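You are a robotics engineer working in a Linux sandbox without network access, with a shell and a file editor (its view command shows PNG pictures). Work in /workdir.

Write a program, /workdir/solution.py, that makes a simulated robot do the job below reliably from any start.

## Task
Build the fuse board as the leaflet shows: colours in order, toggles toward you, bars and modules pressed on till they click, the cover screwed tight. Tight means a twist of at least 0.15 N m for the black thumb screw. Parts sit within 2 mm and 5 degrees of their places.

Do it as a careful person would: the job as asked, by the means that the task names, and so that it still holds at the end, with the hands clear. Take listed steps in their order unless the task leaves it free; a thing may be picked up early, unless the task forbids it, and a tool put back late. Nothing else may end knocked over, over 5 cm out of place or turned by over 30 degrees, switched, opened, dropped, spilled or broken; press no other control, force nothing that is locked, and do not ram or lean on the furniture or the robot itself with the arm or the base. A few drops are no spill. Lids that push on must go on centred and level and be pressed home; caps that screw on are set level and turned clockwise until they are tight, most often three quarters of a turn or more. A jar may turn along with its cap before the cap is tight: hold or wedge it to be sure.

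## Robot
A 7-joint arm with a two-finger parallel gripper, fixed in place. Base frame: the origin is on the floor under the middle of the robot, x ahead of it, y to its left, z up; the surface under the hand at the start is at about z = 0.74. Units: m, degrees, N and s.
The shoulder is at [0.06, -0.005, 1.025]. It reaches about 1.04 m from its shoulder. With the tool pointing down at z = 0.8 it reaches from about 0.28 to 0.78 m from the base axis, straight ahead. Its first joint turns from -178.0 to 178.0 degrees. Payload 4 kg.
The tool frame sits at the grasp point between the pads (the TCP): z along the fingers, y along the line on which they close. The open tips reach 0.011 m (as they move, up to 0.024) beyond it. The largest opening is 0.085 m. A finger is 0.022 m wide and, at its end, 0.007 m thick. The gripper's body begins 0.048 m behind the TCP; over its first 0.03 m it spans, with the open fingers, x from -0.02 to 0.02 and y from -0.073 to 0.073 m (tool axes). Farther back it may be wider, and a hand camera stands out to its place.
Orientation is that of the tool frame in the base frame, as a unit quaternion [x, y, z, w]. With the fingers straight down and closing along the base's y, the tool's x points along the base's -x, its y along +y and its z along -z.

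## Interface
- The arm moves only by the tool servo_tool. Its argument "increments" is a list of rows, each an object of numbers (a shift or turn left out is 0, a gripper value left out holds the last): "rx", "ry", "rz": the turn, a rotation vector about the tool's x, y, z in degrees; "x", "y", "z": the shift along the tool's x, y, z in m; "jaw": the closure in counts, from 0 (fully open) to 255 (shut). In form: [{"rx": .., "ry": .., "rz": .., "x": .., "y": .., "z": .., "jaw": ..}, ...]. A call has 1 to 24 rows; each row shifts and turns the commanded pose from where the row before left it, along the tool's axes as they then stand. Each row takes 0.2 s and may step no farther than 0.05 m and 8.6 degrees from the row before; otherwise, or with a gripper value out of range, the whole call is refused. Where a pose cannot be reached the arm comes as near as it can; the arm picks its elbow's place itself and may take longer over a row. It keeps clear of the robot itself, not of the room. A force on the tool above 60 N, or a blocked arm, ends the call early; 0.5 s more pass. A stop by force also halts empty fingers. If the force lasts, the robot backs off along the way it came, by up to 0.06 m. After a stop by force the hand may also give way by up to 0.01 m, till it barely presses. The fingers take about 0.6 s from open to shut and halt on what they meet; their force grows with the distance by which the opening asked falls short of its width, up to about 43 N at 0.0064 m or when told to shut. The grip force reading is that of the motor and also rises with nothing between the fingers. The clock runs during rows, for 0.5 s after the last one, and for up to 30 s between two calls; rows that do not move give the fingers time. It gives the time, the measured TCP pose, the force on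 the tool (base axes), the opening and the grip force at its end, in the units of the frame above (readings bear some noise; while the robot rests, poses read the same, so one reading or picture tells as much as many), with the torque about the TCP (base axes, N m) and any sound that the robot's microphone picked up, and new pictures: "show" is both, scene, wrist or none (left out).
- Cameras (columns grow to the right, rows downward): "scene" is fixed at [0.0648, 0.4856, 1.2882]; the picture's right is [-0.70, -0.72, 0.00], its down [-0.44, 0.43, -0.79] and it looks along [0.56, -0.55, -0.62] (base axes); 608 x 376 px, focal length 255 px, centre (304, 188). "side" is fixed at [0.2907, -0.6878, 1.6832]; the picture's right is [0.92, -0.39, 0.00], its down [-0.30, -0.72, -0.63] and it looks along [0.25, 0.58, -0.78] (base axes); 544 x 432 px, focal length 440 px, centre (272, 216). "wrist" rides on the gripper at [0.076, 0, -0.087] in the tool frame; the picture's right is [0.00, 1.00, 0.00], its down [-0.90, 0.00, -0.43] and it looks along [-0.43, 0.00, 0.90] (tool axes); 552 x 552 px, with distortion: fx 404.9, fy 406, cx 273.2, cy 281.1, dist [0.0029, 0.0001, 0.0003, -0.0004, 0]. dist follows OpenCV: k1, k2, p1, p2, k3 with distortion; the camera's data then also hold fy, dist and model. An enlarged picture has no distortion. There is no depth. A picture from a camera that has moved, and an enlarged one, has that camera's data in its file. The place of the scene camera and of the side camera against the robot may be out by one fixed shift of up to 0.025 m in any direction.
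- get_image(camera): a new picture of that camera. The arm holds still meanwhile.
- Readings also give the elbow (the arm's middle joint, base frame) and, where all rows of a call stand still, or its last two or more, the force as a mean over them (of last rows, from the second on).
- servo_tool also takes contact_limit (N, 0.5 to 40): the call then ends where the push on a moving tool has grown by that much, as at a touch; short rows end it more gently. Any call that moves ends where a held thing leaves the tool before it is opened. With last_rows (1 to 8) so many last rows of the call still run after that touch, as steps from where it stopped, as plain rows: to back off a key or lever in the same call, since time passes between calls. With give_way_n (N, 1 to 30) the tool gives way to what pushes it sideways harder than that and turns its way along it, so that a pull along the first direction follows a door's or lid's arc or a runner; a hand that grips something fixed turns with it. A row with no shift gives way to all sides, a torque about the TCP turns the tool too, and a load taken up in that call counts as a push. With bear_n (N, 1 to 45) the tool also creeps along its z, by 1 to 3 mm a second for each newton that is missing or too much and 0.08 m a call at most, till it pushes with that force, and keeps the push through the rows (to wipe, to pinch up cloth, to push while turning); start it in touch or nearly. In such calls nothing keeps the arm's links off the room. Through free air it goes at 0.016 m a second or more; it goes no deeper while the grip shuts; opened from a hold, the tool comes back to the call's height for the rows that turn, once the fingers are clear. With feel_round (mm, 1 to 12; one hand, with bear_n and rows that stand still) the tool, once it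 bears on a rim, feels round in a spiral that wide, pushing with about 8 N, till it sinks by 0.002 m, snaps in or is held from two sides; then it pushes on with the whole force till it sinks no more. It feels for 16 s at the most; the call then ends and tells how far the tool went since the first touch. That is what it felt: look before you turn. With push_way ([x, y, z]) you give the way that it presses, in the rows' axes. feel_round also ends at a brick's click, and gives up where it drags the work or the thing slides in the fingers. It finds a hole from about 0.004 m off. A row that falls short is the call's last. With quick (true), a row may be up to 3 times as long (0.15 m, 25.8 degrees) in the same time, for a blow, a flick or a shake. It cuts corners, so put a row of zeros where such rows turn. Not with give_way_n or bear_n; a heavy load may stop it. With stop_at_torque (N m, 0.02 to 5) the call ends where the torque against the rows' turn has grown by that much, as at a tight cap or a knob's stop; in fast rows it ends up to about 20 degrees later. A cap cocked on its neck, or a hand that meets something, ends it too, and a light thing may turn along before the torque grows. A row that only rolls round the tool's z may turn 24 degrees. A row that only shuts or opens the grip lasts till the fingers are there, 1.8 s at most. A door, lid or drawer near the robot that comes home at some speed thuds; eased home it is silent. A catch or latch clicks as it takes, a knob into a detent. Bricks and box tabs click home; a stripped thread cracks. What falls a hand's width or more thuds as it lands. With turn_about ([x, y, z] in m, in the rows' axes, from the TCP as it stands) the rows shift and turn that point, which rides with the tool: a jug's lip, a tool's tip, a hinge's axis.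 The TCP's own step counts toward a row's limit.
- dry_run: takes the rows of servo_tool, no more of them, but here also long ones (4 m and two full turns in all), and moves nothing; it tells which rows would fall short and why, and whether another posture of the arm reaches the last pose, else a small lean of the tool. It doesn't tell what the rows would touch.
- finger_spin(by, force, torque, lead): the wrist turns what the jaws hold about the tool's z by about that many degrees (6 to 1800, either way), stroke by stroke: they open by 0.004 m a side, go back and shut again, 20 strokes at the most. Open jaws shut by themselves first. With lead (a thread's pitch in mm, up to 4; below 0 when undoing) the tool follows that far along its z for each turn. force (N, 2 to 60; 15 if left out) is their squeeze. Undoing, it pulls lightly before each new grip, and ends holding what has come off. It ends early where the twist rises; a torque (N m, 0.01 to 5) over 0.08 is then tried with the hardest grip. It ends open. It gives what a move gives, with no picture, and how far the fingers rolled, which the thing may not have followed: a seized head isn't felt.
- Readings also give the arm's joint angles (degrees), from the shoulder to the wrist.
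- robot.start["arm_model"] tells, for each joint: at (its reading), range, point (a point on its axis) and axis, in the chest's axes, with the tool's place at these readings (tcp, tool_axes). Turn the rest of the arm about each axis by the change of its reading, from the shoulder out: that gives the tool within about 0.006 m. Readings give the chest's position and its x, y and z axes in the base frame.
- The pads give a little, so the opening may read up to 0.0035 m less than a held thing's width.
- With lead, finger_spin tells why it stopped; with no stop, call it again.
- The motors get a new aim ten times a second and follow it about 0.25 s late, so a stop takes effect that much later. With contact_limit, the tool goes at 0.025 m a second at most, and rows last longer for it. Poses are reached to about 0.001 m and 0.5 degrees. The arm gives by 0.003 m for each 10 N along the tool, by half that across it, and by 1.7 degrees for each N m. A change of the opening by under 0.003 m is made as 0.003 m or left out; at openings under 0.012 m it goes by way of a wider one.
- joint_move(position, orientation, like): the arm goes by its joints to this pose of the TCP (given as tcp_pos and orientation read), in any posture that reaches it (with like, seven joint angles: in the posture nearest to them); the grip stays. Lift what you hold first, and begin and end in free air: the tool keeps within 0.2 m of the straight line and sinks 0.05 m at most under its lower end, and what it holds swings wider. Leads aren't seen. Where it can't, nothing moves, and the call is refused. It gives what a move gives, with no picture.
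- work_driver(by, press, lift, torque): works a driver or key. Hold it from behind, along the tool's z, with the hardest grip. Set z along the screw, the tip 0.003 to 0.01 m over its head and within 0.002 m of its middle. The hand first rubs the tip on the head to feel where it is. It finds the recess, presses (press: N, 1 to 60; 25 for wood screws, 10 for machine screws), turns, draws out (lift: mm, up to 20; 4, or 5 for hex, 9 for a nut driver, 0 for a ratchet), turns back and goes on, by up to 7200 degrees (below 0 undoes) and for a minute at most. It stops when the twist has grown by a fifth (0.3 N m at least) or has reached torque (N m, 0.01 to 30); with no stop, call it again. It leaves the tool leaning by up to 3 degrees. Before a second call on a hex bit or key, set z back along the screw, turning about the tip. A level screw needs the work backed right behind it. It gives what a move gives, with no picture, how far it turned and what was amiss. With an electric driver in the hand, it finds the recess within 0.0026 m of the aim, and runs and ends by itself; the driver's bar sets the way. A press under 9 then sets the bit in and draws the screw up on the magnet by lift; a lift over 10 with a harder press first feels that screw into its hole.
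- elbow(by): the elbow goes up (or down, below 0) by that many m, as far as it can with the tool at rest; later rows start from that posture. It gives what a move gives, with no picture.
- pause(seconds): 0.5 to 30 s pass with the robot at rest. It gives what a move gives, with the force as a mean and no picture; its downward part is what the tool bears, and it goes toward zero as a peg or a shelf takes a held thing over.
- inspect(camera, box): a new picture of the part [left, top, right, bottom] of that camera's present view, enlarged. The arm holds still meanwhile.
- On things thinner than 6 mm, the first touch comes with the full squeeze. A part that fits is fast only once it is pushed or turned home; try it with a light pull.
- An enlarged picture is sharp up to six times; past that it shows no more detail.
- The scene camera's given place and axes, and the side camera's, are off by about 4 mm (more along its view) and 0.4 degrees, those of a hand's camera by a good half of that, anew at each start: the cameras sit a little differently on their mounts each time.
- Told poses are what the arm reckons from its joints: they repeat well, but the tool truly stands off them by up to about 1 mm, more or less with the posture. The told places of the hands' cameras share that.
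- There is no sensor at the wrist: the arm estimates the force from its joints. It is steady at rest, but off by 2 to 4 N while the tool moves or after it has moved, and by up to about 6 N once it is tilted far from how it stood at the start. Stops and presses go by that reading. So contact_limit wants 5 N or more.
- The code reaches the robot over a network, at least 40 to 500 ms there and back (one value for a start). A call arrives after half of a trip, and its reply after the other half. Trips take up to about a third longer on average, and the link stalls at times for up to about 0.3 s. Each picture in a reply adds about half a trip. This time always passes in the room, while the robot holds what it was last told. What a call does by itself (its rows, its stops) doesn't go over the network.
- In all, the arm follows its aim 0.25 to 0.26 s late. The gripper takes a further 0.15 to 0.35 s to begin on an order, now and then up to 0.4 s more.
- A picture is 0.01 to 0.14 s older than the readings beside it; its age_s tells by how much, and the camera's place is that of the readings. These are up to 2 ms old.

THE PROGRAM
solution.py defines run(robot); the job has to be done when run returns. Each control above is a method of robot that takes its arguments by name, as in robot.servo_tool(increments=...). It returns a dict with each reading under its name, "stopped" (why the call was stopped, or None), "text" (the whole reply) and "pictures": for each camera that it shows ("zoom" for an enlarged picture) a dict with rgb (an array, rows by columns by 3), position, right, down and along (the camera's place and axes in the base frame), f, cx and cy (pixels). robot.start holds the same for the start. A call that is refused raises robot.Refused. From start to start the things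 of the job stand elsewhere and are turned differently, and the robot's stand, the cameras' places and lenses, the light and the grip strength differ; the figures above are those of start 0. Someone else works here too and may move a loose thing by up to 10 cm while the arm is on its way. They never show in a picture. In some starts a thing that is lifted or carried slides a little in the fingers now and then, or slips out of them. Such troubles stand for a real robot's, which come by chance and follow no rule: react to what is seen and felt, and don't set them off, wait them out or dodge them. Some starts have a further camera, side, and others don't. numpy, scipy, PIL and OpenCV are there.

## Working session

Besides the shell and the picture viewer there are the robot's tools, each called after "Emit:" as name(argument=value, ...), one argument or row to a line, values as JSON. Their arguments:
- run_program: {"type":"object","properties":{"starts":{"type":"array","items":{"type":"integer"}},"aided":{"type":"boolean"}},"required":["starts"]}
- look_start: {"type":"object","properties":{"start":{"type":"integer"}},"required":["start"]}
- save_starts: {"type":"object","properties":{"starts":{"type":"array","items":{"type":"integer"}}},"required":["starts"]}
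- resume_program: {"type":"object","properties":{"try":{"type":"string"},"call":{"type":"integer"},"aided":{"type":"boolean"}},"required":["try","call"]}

Start 0 reads:
time: 0.0
tcp_pos: [0.3985, 0.1899, 1.0651]
orientation: [0.001, 1.0, 0.0, 0.0]
wrist_force: [0.0, 0.0, 0.0]
moment: [0.0, 0.0, 0.0]
gripper_width: 0.0853
grip_force: 0.1
joint angles: [0.2, 14.3, -37.3, 89.6, 8.8, 79.1, 141.6]
elbow: [0.1598, -0.006, 1.4328]
chest position: [-0.0001, -0.0, 1.0248]
chest axes: [[1.0, 0.0, 0.0], [0.0, 1.0, 0.0], [0.0, 0.0, 1.0]]
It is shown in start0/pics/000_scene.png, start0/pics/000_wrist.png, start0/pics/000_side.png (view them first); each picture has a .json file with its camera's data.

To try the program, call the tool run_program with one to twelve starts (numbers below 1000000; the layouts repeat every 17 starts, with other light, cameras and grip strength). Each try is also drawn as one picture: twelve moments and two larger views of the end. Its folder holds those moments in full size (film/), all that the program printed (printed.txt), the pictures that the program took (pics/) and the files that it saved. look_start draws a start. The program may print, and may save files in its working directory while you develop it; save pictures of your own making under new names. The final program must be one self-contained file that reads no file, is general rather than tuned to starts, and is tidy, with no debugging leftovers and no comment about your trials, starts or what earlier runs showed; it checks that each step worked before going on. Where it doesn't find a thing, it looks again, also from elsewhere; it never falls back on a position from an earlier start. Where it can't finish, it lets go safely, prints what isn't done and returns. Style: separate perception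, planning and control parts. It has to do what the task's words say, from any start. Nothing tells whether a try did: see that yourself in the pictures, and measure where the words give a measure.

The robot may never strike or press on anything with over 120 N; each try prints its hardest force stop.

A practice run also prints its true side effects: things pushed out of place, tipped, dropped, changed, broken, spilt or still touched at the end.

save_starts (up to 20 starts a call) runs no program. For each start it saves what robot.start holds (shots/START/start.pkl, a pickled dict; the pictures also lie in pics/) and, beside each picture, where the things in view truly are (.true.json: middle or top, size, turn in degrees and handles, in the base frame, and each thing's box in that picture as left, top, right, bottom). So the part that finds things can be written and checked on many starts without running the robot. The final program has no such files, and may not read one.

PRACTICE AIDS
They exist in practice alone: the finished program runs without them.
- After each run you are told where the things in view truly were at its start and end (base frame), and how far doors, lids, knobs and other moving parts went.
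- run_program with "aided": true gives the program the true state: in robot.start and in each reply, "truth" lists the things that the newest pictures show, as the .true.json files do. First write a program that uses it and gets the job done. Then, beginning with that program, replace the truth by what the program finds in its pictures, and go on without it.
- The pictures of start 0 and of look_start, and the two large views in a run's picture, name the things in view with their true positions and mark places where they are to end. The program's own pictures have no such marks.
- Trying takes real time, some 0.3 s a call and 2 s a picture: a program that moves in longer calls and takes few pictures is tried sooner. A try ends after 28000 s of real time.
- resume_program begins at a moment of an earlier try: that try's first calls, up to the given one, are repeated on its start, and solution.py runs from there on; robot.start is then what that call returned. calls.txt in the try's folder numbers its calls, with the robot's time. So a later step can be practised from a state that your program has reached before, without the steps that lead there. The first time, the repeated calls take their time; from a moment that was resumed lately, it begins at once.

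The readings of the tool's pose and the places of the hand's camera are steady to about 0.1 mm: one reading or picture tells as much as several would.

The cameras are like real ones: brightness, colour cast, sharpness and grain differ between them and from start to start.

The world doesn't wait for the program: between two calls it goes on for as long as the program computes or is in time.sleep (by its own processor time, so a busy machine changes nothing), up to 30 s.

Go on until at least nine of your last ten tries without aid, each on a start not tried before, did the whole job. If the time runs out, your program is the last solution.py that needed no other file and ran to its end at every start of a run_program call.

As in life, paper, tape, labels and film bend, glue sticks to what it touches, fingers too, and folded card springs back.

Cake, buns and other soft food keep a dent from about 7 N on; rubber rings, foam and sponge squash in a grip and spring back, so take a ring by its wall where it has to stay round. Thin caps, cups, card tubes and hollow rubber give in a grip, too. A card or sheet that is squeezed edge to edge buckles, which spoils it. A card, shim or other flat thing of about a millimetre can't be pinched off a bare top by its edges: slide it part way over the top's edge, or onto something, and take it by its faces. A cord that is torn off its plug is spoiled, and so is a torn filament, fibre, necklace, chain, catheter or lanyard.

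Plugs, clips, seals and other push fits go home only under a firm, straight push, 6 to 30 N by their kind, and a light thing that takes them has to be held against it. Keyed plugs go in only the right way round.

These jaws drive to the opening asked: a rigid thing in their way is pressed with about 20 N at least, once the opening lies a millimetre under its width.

```bash
cd /workdir; ls -laR . | head -50; cat start0/pics/*.json; nproc; python3 -c "import cv2, numpy, scipy; print(cv2.__version__, numpy.__version__, scipy.__version__)"
```

```text
.:
total 16
drwxr-xr-x  4 agent agent 4096 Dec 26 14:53 .
drwxr-xr-x 22 root  root  4096 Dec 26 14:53 ..
drwxr-xr-x  2 agent agent 4096 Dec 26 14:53 pics
drwxr-xr-x  3 agent agent 4096 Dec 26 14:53 start0

./pics:
total 8
drwxr-xr-x 2 agent agent 4096 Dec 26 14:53 .
drwxr-xr-x 4 agent agent 4096 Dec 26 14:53 ..

./start0:
total 12
drwxr-xr-x 3 agent agent 4096 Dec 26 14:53 .
drwxr-xr-x 4 agent agent 4096 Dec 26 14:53 ..
drwxr-xr-x 2 agent agent 4096 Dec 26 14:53 pics

./start0/pics:
total 1240
drwxr-xr-x 2 agent agent   4096 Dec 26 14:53 .
drwxr-xr-x 3 agent agent   4096 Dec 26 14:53 ..
-rw-r--r-- 1 agent agent    198 Jan  1  1970 000_scene.json
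-rw-r--r-- 1 agent agent 369034 Jan  1  1970 000_scene.png
-rw-r--r-- 1 agent agent    198 Jan  1  1970 000_side.json
-rw-r--r-- 1 agent agent 411567 Jan  1  1970 000_side.png
-rw-r--r-- 1 agent agent    271 Jan  1  1970 000_wrist.json
-rw-r--r-- 1 agent agent 460904 Jan  1  1970 000_wrist.png
{"position": [0.0648, 0.4856, 1.2882], "right": [-0.6972, -0.7169, 0.0], "down": [-0.443, 0.4308, -0.7862], "along": [0.5637, -0.5481, -0.6179], "f": 254.6, "cx": 304.0, "cy": 188.0, "age_s": 0.052}{"position": [0.2907, -0.6878, 1.6832], "right": [0.9205, -0.3908, 0.0], "down": [-0.3044, -0.717, -0.6272], "along": [0.2451, 0.5773, -0.7789], "f": 439.9, "cx": 272.0, "cy": 216.0, "age_s": 0.029}{"position": [0.3236, 0.1897, 1.1523], "right": [0.0026, 1.0, 0.0], "down": [0.9031, -0.0023, 0.4293], "along": [0.4293, -0.0011, -0.9031], "f": 404.9, "cx": 273.2, "cy": 281.1, "fy": 406.0, "dist": [0.0029, 0.0001, 0.0003, -0.0004, 0], "model": "radial", "age_s": 0.043}2
4.12.0 2.3.5 1.16.1
```

View /workdir/start0/pics/000_scene.png

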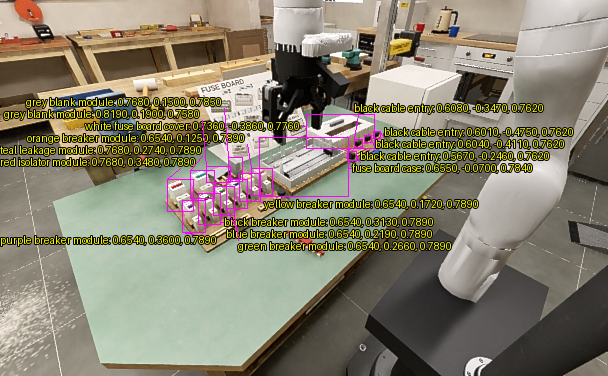

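View /workdir/start0/pics/000_wrist.png

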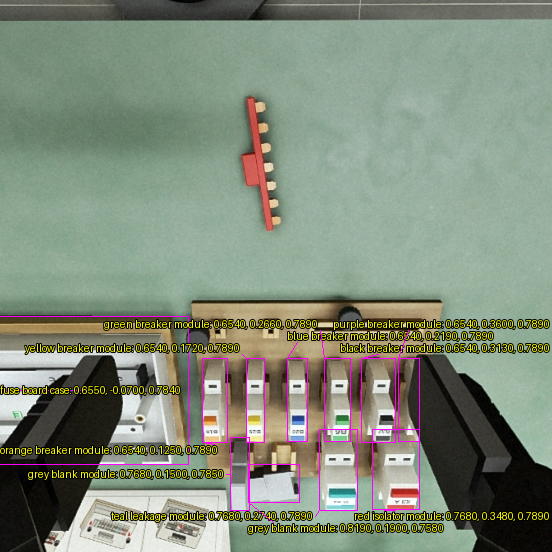

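View /workdir/start0/pics/000_side.png

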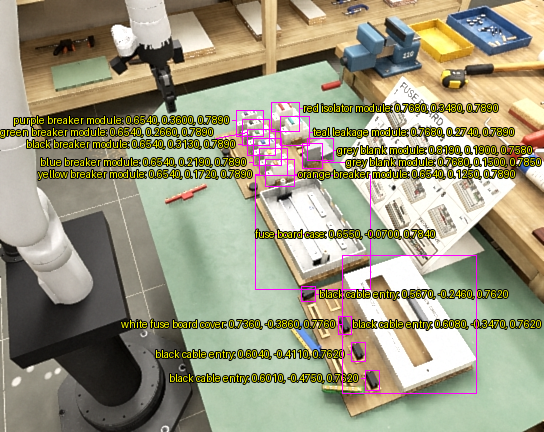

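Emit:
save_starts(
  starts=[0,1,2,3,4,5,6,7,8,9,10,11,12,13,14,15,16],
)

```text
shots/0: start.pkl, pics/000_scene.true.json, pics/000_wrist.true.json, pics/000_side.true.json
shots/1: start.pkl, pics/000_scene.true.json, pics/000_wrist.true.json, pics/000_side.true.json
shots/2: start.pkl, pics/000_scene.true.json, pics/000_wrist.true.json, pics/000_side.true.json
shots/3: start.pkl, pics/000_scene.true.json, pics/000_wrist.true.json, pics/000_side.true.json
shots/4: start.pkl, pics/000_scene.true.json, pics/000_wrist.true.json, pics/000_side.true.json
shots/5: start.pkl, pics/000_scene.true.json, pics/000_wrist.true.json, pics/000_side.true.json
shots/6: start.pkl, pics/000_scene.true.json, pics/000_wrist.true.json, pics/000_side.true.json
shots/7: start.pkl, pics/000_scene.true.json, pics/000_wrist.true.json, pics/000_side.true.json
shots/8: start.pkl, pics/000_scene.true.json, pics/000_wrist.true.json, pics/000_side.true.json
shots/9: start.pkl, pics/000_scene.true.json, pics/000_wrist.true.json, pics/000_side.true.json
shots/10: start.pkl, pics/000_scene.true.json, pics/000_wrist.true.json, pics/000_side.true.json
shots/11: start.pkl, pics/000_scene.true.json, pics/000_wrist.true.json, pics/000_side.true.json
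shots/12: start.pkl, pics/000_scene.true.json, pics/000_wrist.true.json, pics/000_side.true.json
shots/13: start.pkl, pics/000_scene.true.json, pics/000_wrist.true.json, pics/000_side.true.json
shots/14: start.pkl, pics/000_scene.true.json, pics/000_wrist.true.json, pics/000_side.true.json
shots/15: start.pkl, pics/000_scene.true.json, pics/000_wrist.true.json, pics/000_side.true.json
shots/16: start.pkl, pics/000_scene.true.json, pics/000_wrist.true.json, pics/000_side.true.json
```

```bash
cd /workdir; ls shots/0/pics; python3 -c "
import pickle,json
d=pickle.load(open('shots/0/start.pkl','rb'))
for k,v in d.items():
    if k=='pictures':
        for c,p in v.items(): print(c,{a:(b if a!='rgb' else b.shape) for a,b in p.items()})
    else: print(k,v)
"; for c in scene wrist side; do echo $c; python3 -c "
import json
d=json.load(open('shots/0/pics/000_$c.true.json'))
print(type(d))
for t in (d if isinstance(d,list) else d.items()): print(t)
"; done
```

```text
000_scene.json
000_scene.png
000_scene.true.json
000_side.json
000_side.png
000_side.true.json
000_wrist.json
000_wrist.png
000_wrist.true.json
stopped None
text time: 0.0
tcp_pos: [0.3985, 0.1899, 1.0651]
orientation: [0.001, 1.0, 0.0, 0.0]
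wrist_force: [0.0, 0.0, 0.0]
moment: [0.0, 0.0, 0.0]
gripper_width: 0.0853
grip_force: 0.1
joint angles: [0.2, 14.3, -37.3, 89.6, 8.8, 79.1, 141.6]
elbow: [0.1598, -0.006, 1.4328]
chest position: [-0.0001, -0.0, 1.0248]
chest axes: [[1.0, 0.0, 0.0], [0.0, 1.0, 0.0], [0.0, 0.0, 1.0]]
time 0.0
tcp_pos [0.3985, 0.1899, 1.0651]
orientation [0.001, 1.0, 0.0, 0.0]
wrist_force [0.0, 0.0, 0.0]
moment [0.0, 0.0, 0.0]
gripper_width 0.0853
grip_force 0.1
joint angles [0.2, 14.3, -37.3, 89.6, 8.8, 79.1, 141.6]
elbow [0.1598, -0.006, 1.4328]
chest position [-0.0001, -0.0, 1.0248]
chest axes [[1.0, 0.0, 0.0], [0.0, 1.0, 0.0], [0.0, 0.0, 1.0]]
scene {'position': array([0.0648, 0.4856, 1.2882]), 'right': array([-0.6972, -0.7169,  0.    ]), 'down': array([-0.443 ,  0.4308, -0.7862]), 'along': array([ 0.5637, -0.5481, -0.6179]), 'f': 254.6, 'cx': 304.0, 'cy': 188.0, 'age_s': 0.052, 'rgb': (376, 608, 3)}
wrist {'position': array([0.3236, 0.1897, 1.1523]), 'right': array([0.0026, 1.    , 0.    ]), 'down': array([ 0.9031, -0.0023,  0.4293]), 'along': array([ 0.4293, -0.0011, -0.9031]), 'f': 404.9, 'cx': 273.2, 'cy': 281.1, 'fy': 406.0, 'dist': array([ 0.0029,  0.0001,  0.0003, -0.0004,  0.    ]), 'model': 'radial', 'age_s': 0.043, 'rgb': (552, 552, 3)}
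side {'position': array([ 0.2907, -0.6878,  1.6832]), 'right': array([ 0.9205, -0.3908,  0.    ]), 'down': array([-0.3044, -0.717 , -0.6272]), 'along': array([ 0.2451,  0.5773, -0.7789]), 'f': 439.9, 'cx': 272.0, 'cy': 216.0, 'age_s': 0.029, 'rgb': (432, 544, 3)}
arm_model {'at': [0.17, 14.31, -37.3, 89.58, 8.76, 79.12, 141.64], 'range': [[-175.0, 175.0], [-126.0, 126.0], [-175.0, 175.0], [2.0, 145.0], [-175.0, 175.0], [-117.0, 117.0], [-175.0, 175.0]], 'point': [[0.06, 0.0, -0.1284], [0.06, -0.0054, 0.0], [0.112, -0.0116, 0.2039], [0.1603, -0.0064, 0.4087], [0.3172, 0.1255, 0.3701], [0.3987, 0.19, 0.35], [0.3985, 0.1901, 0.1826]], 'axis': [[0.0, 0.0, 1.0], [-0.003, 1.0, 0.0], [-0.2471, -0.0007, -0.969], [-0.5895, 0.7938, 0.1498], [-0.7708, -0.6082, 0.1895], [-0.6194, 0.7851, 0.0002], [0.0007, 0.0004, 1.0]], 'slides': [False, False, False, False, False, False, False], 'tcp': [0.3984, 0.19, 0.0405], 'tool_axes': [[-1.0, 0.0015, 0.0007], [0.0015, 1.0, -0.0004], [-0.0007, -0.0004, -1.0]]}
scene
<class 'dict'>
('time_s', 0.0)
('things', [{'name': 'fuse board case', 'centre': [0.655, -0.07, 0.784], 'size': [0.292, 0.192, 0.088], 'yaw': -90.0, 'tilt': 0, 'foot_top_z': [0.74, 0.828], 'box': [259, 137, 348, 196]}, {'name': 'black cable entry', 'centre': [0.567, -0.246, 0.762], 'size': [0.03, 0.014, 0.026], 'yaw': -175.0, 'tilt': 0, 'foot_top_z': [0.749, 0.775], 'box': [347, 151, 356, 160]}, {'name': 'black cable entry', 'centre': [0.608, -0.347, 0.762], 'size': [0.03, 0.014, 0.026], 'yaw': -93.0, 'tilt': 0, 'foot_top_z': [0.749, 0.775], 'box': [354, 139, 362, 147]}, {'name': 'black cable entry', 'centre': [0.604, -0.411, 0.762], 'size': [0.03, 0.014, 0.026], 'yaw': -93.0, 'tilt': 0, 'foot_top_z': [0.749, 0.775], 'box': [364, 135, 371, 142]}, {'name': 'black cable entry', 'centre':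 [0.601, -0.475, 0.762], 'size': [0.03, 0.014, 0.026], 'yaw': -93.0, 'tilt': 0, 'foot_top_z': [0.749, 0.775], 'box': [373, 131, 380, 138]}, {'name': 'white fuse board cover', 'centre': [0.736, -0.386, 0.776], 'size': [0.274, 0.168, 0.055], 'yaw': -93.0, 'tilt': 0, 'foot_top_z': [0.749, 0.804], 'box': [306, 114, 374, 148]}, {'name': 'red isolator module', 'centre': [0.768, 0.348, 0.789], 'size': [0.036, 0.082, 0.078], 'yaw': -90.0, 'tilt': 0, 'foot_top_z': [0.75, 0.828], 'box': [167, 179, 193, 211]}, {'name': 'teal leakage module', 'centre': [0.768, 0.274, 0.789], 'size': [0.036, 0.082, 0.078], 'yaw': -90.0, 'tilt': 0, 'foot_top_z': [0.75, 0.828], 'box': [190, 170, 214, 198]}, {'name': 'black breaker module', 'centre': [0.654, 0.313, 0.789], 'size': [0.018, 0.082, 0.078], 'yaw': -90.0, 'tilt': 0, 'foot_top_z': [0.75, 0.828], 'box': [198, 193, 220, 224]}, {'name': 'yellow breaker module', 'centre': [0.654, 0.172, 0.789], 'size': [0.018, 0.082, 0.078], 'yaw': -90.0, 'tilt': 0, 'foot_top_z': [0.75, 0.828], 'box': [239, 173, 260, 201]}, {'name': 'blue breaker module', 'centre': [0.654, 0.219, 0.789], 'size': [0.018, 0.082, 0.078], 'yaw': -90.0, 'tilt': 0, 'foot_top_z': [0.75, 0.828], 'box': [226, 179, 247, 208]}, {'name': 'orange breaker module', 'centre': [0.654, 0.125, 0.789], 'size': [0.018, 0.082, 0.078], 'yaw': -90.0, 'tilt': 0, 'foot_top_z': [0.75, 0.828], 'box': [251, 168, 272, 195]}, {'name': 'purple breaker module', 'centre': [0.654, 0.36, 0.789], 'size': [0.018, 0.082, 0.078], 'yaw': -90.0, 'tilt': 0, 'foot_top_z': [0.75, 0.828], 'box': [182, 200, 205, 232]}, {'name': 'green breaker module', 'centre': [0.654, 0.266, 0.789], 'size': [0.018, 0.082, 0.078], 'yaw': -90.0, 'tilt': 0, 'foot_top_z': [0.75, 0.828], 'box': [213, 186, 234, 215]}, {'name': 'grey blank module',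 'centre': [0.819, 0.19, 0.758], 'size': [0.018, 0.054, 0.07], 'yaw': 9.0, 'tilt': 90, 'foot_top_z': [0.749, 0.767], 'box': [206, 166, 230, 182]}, {'name': 'grey blank module', 'centre': [0.768, 0.15, 0.785], 'size': [0.018, 0.054, 0.07], 'yaw': -90.0, 'tilt': 0, 'foot_top_z': [0.75, 0.82], 'box': [228, 157, 242, 181]}])
wrist
<class 'dict'>
('time_s', 0.0)
('things', [{'name': 'fuse board case', 'centre': [0.655, -0.07, 0.784], 'size': [0.292, 0.192, 0.088], 'yaw': -90.0, 'tilt': 0, 'foot_top_z': [0.74, 0.828], 'box': [-10, 316, 188, 464]}, {'name': 'black cable entry', 'centre': [0.567, -0.246, 0.762], 'size': [0.03, 0.014, 0.026], 'yaw': -175.0, 'tilt': 0, 'foot_top_z': [0.749, 0.775]}, {'name': 'black cable entry', 'centre': [0.608, -0.347, 0.762], 'size': [0.03, 0.014, 0.026], 'yaw': -93.0, 'tilt': 0, 'foot_top_z': [0.749, 0.775]}, {'name': 'black cable entry', 'centre': [0.604, -0.411, 0.762], 'size': [0.03, 0.014, 0.026], 'yaw': -93.0, 'tilt': 0, 'foot_top_z': [0.749, 0.775]}, {'name': 'black cable entry', 'centre': [0.601, -0.475, 0.762], 'size': [0.03, 0.014, 0.026], 'yaw': -93.0, 'tilt': 0, 'foot_top_z': [0.749, 0.775]}, {'name': 'white fuse board cover', 'centre': [0.736, -0.386, 0.776], 'size': [0.274, 0.168, 0.055], 'yaw': -93.0, 'tilt': 0, 'foot_top_z': [0.749, 0.804]}, {'name': 'red isolator module', 'centre': [0.768, 0.348, 0.789], 'size': [0.036, 0.082, 0.078], 'yaw': -90.0, 'tilt': 0, 'foot_top_z': [0.75, 0.828], 'box': [372, 429, 419, 509]}, {'name': 'teal leakage module', 'centre': [0.768, 0.274, 0.789], 'size': [0.036, 0.082, 0.078], 'yaw': -90.0, 'tilt': 0, 'foot_top_z': [0.75, 0.828], 'box': [319, 429, 357, 510]}, {'name': 'black breaker module', 'centre': [0.654, 0.313, 0.789], 'size': [0.018, 0.082, 0.078], 'yaw': -90.0, 'tilt': 0, 'foot_top_z':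 [0.75, 0.828], 'box': [361, 358, 395, 442]}, {'name': 'yellow breaker module', 'centre': [0.654, 0.172, 0.789], 'size': [0.018, 0.082, 0.078], 'yaw': -90.0, 'tilt': 0, 'foot_top_z': [0.75, 0.828], 'box': [246, 358, 264, 442]}, {'name': 'blue breaker module', 'centre': [0.654, 0.219, 0.789], 'size': [0.018, 0.082, 0.078], 'yaw': -90.0, 'tilt': 0, 'foot_top_z': [0.75, 0.828], 'box': [287, 358, 307, 441]}, {'name': 'orange breaker module', 'centre': [0.654, 0.125, 0.789], 'size': [0.018, 0.082, 0.078], 'yaw': -90.0, 'tilt': 0, 'foot_top_z': [0.75, 0.828], 'box': [202, 358, 227, 442]}, {'name': 'purple breaker module', 'centre': [0.654, 0.36, 0.789], 'size': [0.018, 0.082, 0.078], 'yaw': -90.0, 'tilt': 0, 'foot_top_z': [0.75, 0.828], 'box': [398, 358, 419, 441]}, {'name': 'green breaker module', 'centre': [0.654, 0.266, 0.789], 'size': [0.018, 0.082, 0.078], 'yaw': -90.0, 'tilt': 0, 'foot_top_z': [0.75, 0.828], 'box': [324, 358, 350, 441]}, {'name': 'grey blank module', 'centre': [0.819, 0.19, 0.758], 'size': [0.018, 0.054, 0.07], 'yaw': 9.0, 'tilt': 90, 'foot_top_z': [0.749, 0.767], 'box': [248, 464, 299, 502]}, {'name': 'grey blank module', 'centre': [0.768, 0.15, 0.785], 'size': [0.018, 0.054, 0.07], 'yaw': -90.0, 'tilt': 0, 'foot_top_z': [0.75, 0.82], 'box': [230, 437, 249, 510]}])
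side
<class 'dict'>
('time_s', 0.0)
('things', [{'name': 'fuse board case', 'centre': [0.655, -0.07, 0.784], 'size': [0.292, 0.192, 0.088], 'yaw': -90.0, 'tilt': 0, 'foot_top_z': [0.74, 0.828], 'box': [255, 175, 370, 289]}, {'name': 'black cable entry', 'centre': [0.567, -0.246, 0.762], 'size': [0.03, 0.014, 0.026], 'yaw': -175.0, 'tilt': 0, 'foot_top_z': [0.749, 0.775], 'box': [301, 286, 315, 301]}, {'name': 'black cable entry', 'centre': [0.608, -0.347, 0.762], 'size': [0.03, 0.014, 0.026], 'yaw': -93.0, 'tilt': 0, 'foot_top_z': [0.749, 0.775], 'box': [338, 316, 351, 334]}, {'name': 'black cable entry', 'centre': [0.604, -0.411, 0.762], 'size': [0.03, 0.014, 0.026], 'yaw': -93.0, 'tilt': 0, 'foot_top_z': [0.749, 0.775], 'box': [351, 342, 365, 361]}, {'name': 'black cable entry', 'centre': [0.601, -0.475, 0.762], 'size': [0.03, 0.014, 0.026], 'yaw': -93.0, 'tilt': 0, 'foot_top_z': [0.749, 0.775], 'box': [365, 370, 379, 390]}, {'name': 'white fuse board cover', 'centre': [0.736, -0.386, 0.776], 'size': [0.274, 0.168, 0.055], 'yaw': -93.0, 'tilt': 0, 'foot_top_z': [0.749, 0.804], 'box': [342, 255, 476, 393]}, {'name': 'red isolator module', 'centre': [0.768, 0.348, 0.789], 'size': [0.036, 0.082, 0.078], 'yaw': -90.0, 'tilt': 0, 'foot_top_z': [0.75, 0.828], 'box': [271, 102, 299, 131]}, {'name': 'teal leakage module', 'centre': [0.768, 0.274, 0.789], 'size': [0.036, 0.082, 0.078], 'yaw': -90.0, 'tilt': 0, 'foot_top_z': [0.75, 0.828], 'box': [280, 116, 309, 145]}, {'name': 'black breaker module', 'centre': [0.654, 0.313, 0.789], 'size': [0.018, 0.082, 0.078], 'yaw': -90.0, 'tilt': 0, 'foot_top_z': [0.75, 0.828], 'box': [242, 119, 269, 145]}, {'name': 'yellow breaker module', 'centre': [0.654, 0.172, 0.789], 'size': [0.018, 0.082, 0.078], 'yaw': -90.0, 'tilt': 0, 'foot_top_z':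 [0.75, 0.828], 'box': [259, 148, 287, 175]}, {'name': 'blue breaker module', 'centre': [0.654, 0.219, 0.789], 'size': [0.018, 0.082, 0.078], 'yaw': -90.0, 'tilt': 0, 'foot_top_z': [0.75, 0.828], 'box': [253, 138, 281, 165]}, {'name': 'orange breaker module', 'centre': [0.654, 0.125, 0.789], 'size': [0.018, 0.082, 0.078], 'yaw': -90.0, 'tilt': 0, 'foot_top_z': [0.75, 0.828], 'box': [265, 159, 294, 186]}, {'name': 'purple breaker module', 'centre': [0.654, 0.36, 0.789], 'size': [0.018, 0.082, 0.078], 'yaw': -90.0, 'tilt': 0, 'foot_top_z': [0.75, 0.828], 'box': [236, 110, 263, 136]}, {'name': 'green breaker module', 'centre': [0.654, 0.266, 0.789], 'size': [0.018, 0.082, 0.078], 'yaw': -90.0, 'tilt': 0, 'foot_top_z': [0.75, 0.828], 'box': [247, 129, 275, 155]}, {'name': 'grey blank module', 'centre': [0.819, 0.19, 0.758], 'size': [0.018, 0.054, 0.07], 'yaw': 9.0, 'tilt': 90, 'foot_top_z': [0.749, 0.767], 'box': [307, 138, 333, 160]}, {'name': 'grey blank module', 'centre': [0.768, 0.15, 0.785], 'size': [0.018, 0.054, 0.07], 'yaw': -90.0, 'tilt': 0, 'foot_top_z': [0.75, 0.82], 'box': [302, 143, 322, 168]}])
```

```bash
cd /workdir; mkdir -p v; python3 -c "
import cv2,numpy as np
for c in ['side','scene','wrist']:
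    ims=[]
    for s in range(17):
        im=cv2.imread(f'shots/{s}/pics/000_{c}.png')
        if im is None: print(s,c,'none'); continue
        im=cv2.resize(im,(500,400)); cv2.putText(im,str(s),(5,25),0,1,(0,0,255),2); ims.append(im)
    for k in range(0,len(ims),9):
        b=ims[k:k+9]
        while len(b)<9: b.append(np.zeros_like(ims[0]))
        cv2.imwrite(f'v/{c}_{k}.png',np.vstack([np.hstack(b[i:i+3]) for i in (0,3,6)]))
im=cv2.imread('shots/0/pics/000_side.png'); cv2.imwrite('v/s0.png',cv2.resize(im,None,fx=3,fy=3,interpolation=cv2.INTER_CUBIC))
"; ls v
```

```text
s0.png
scene_0.png
scene_9.png
side_0.png
side_9.png
wrist_0.png
wrist_9.png
```

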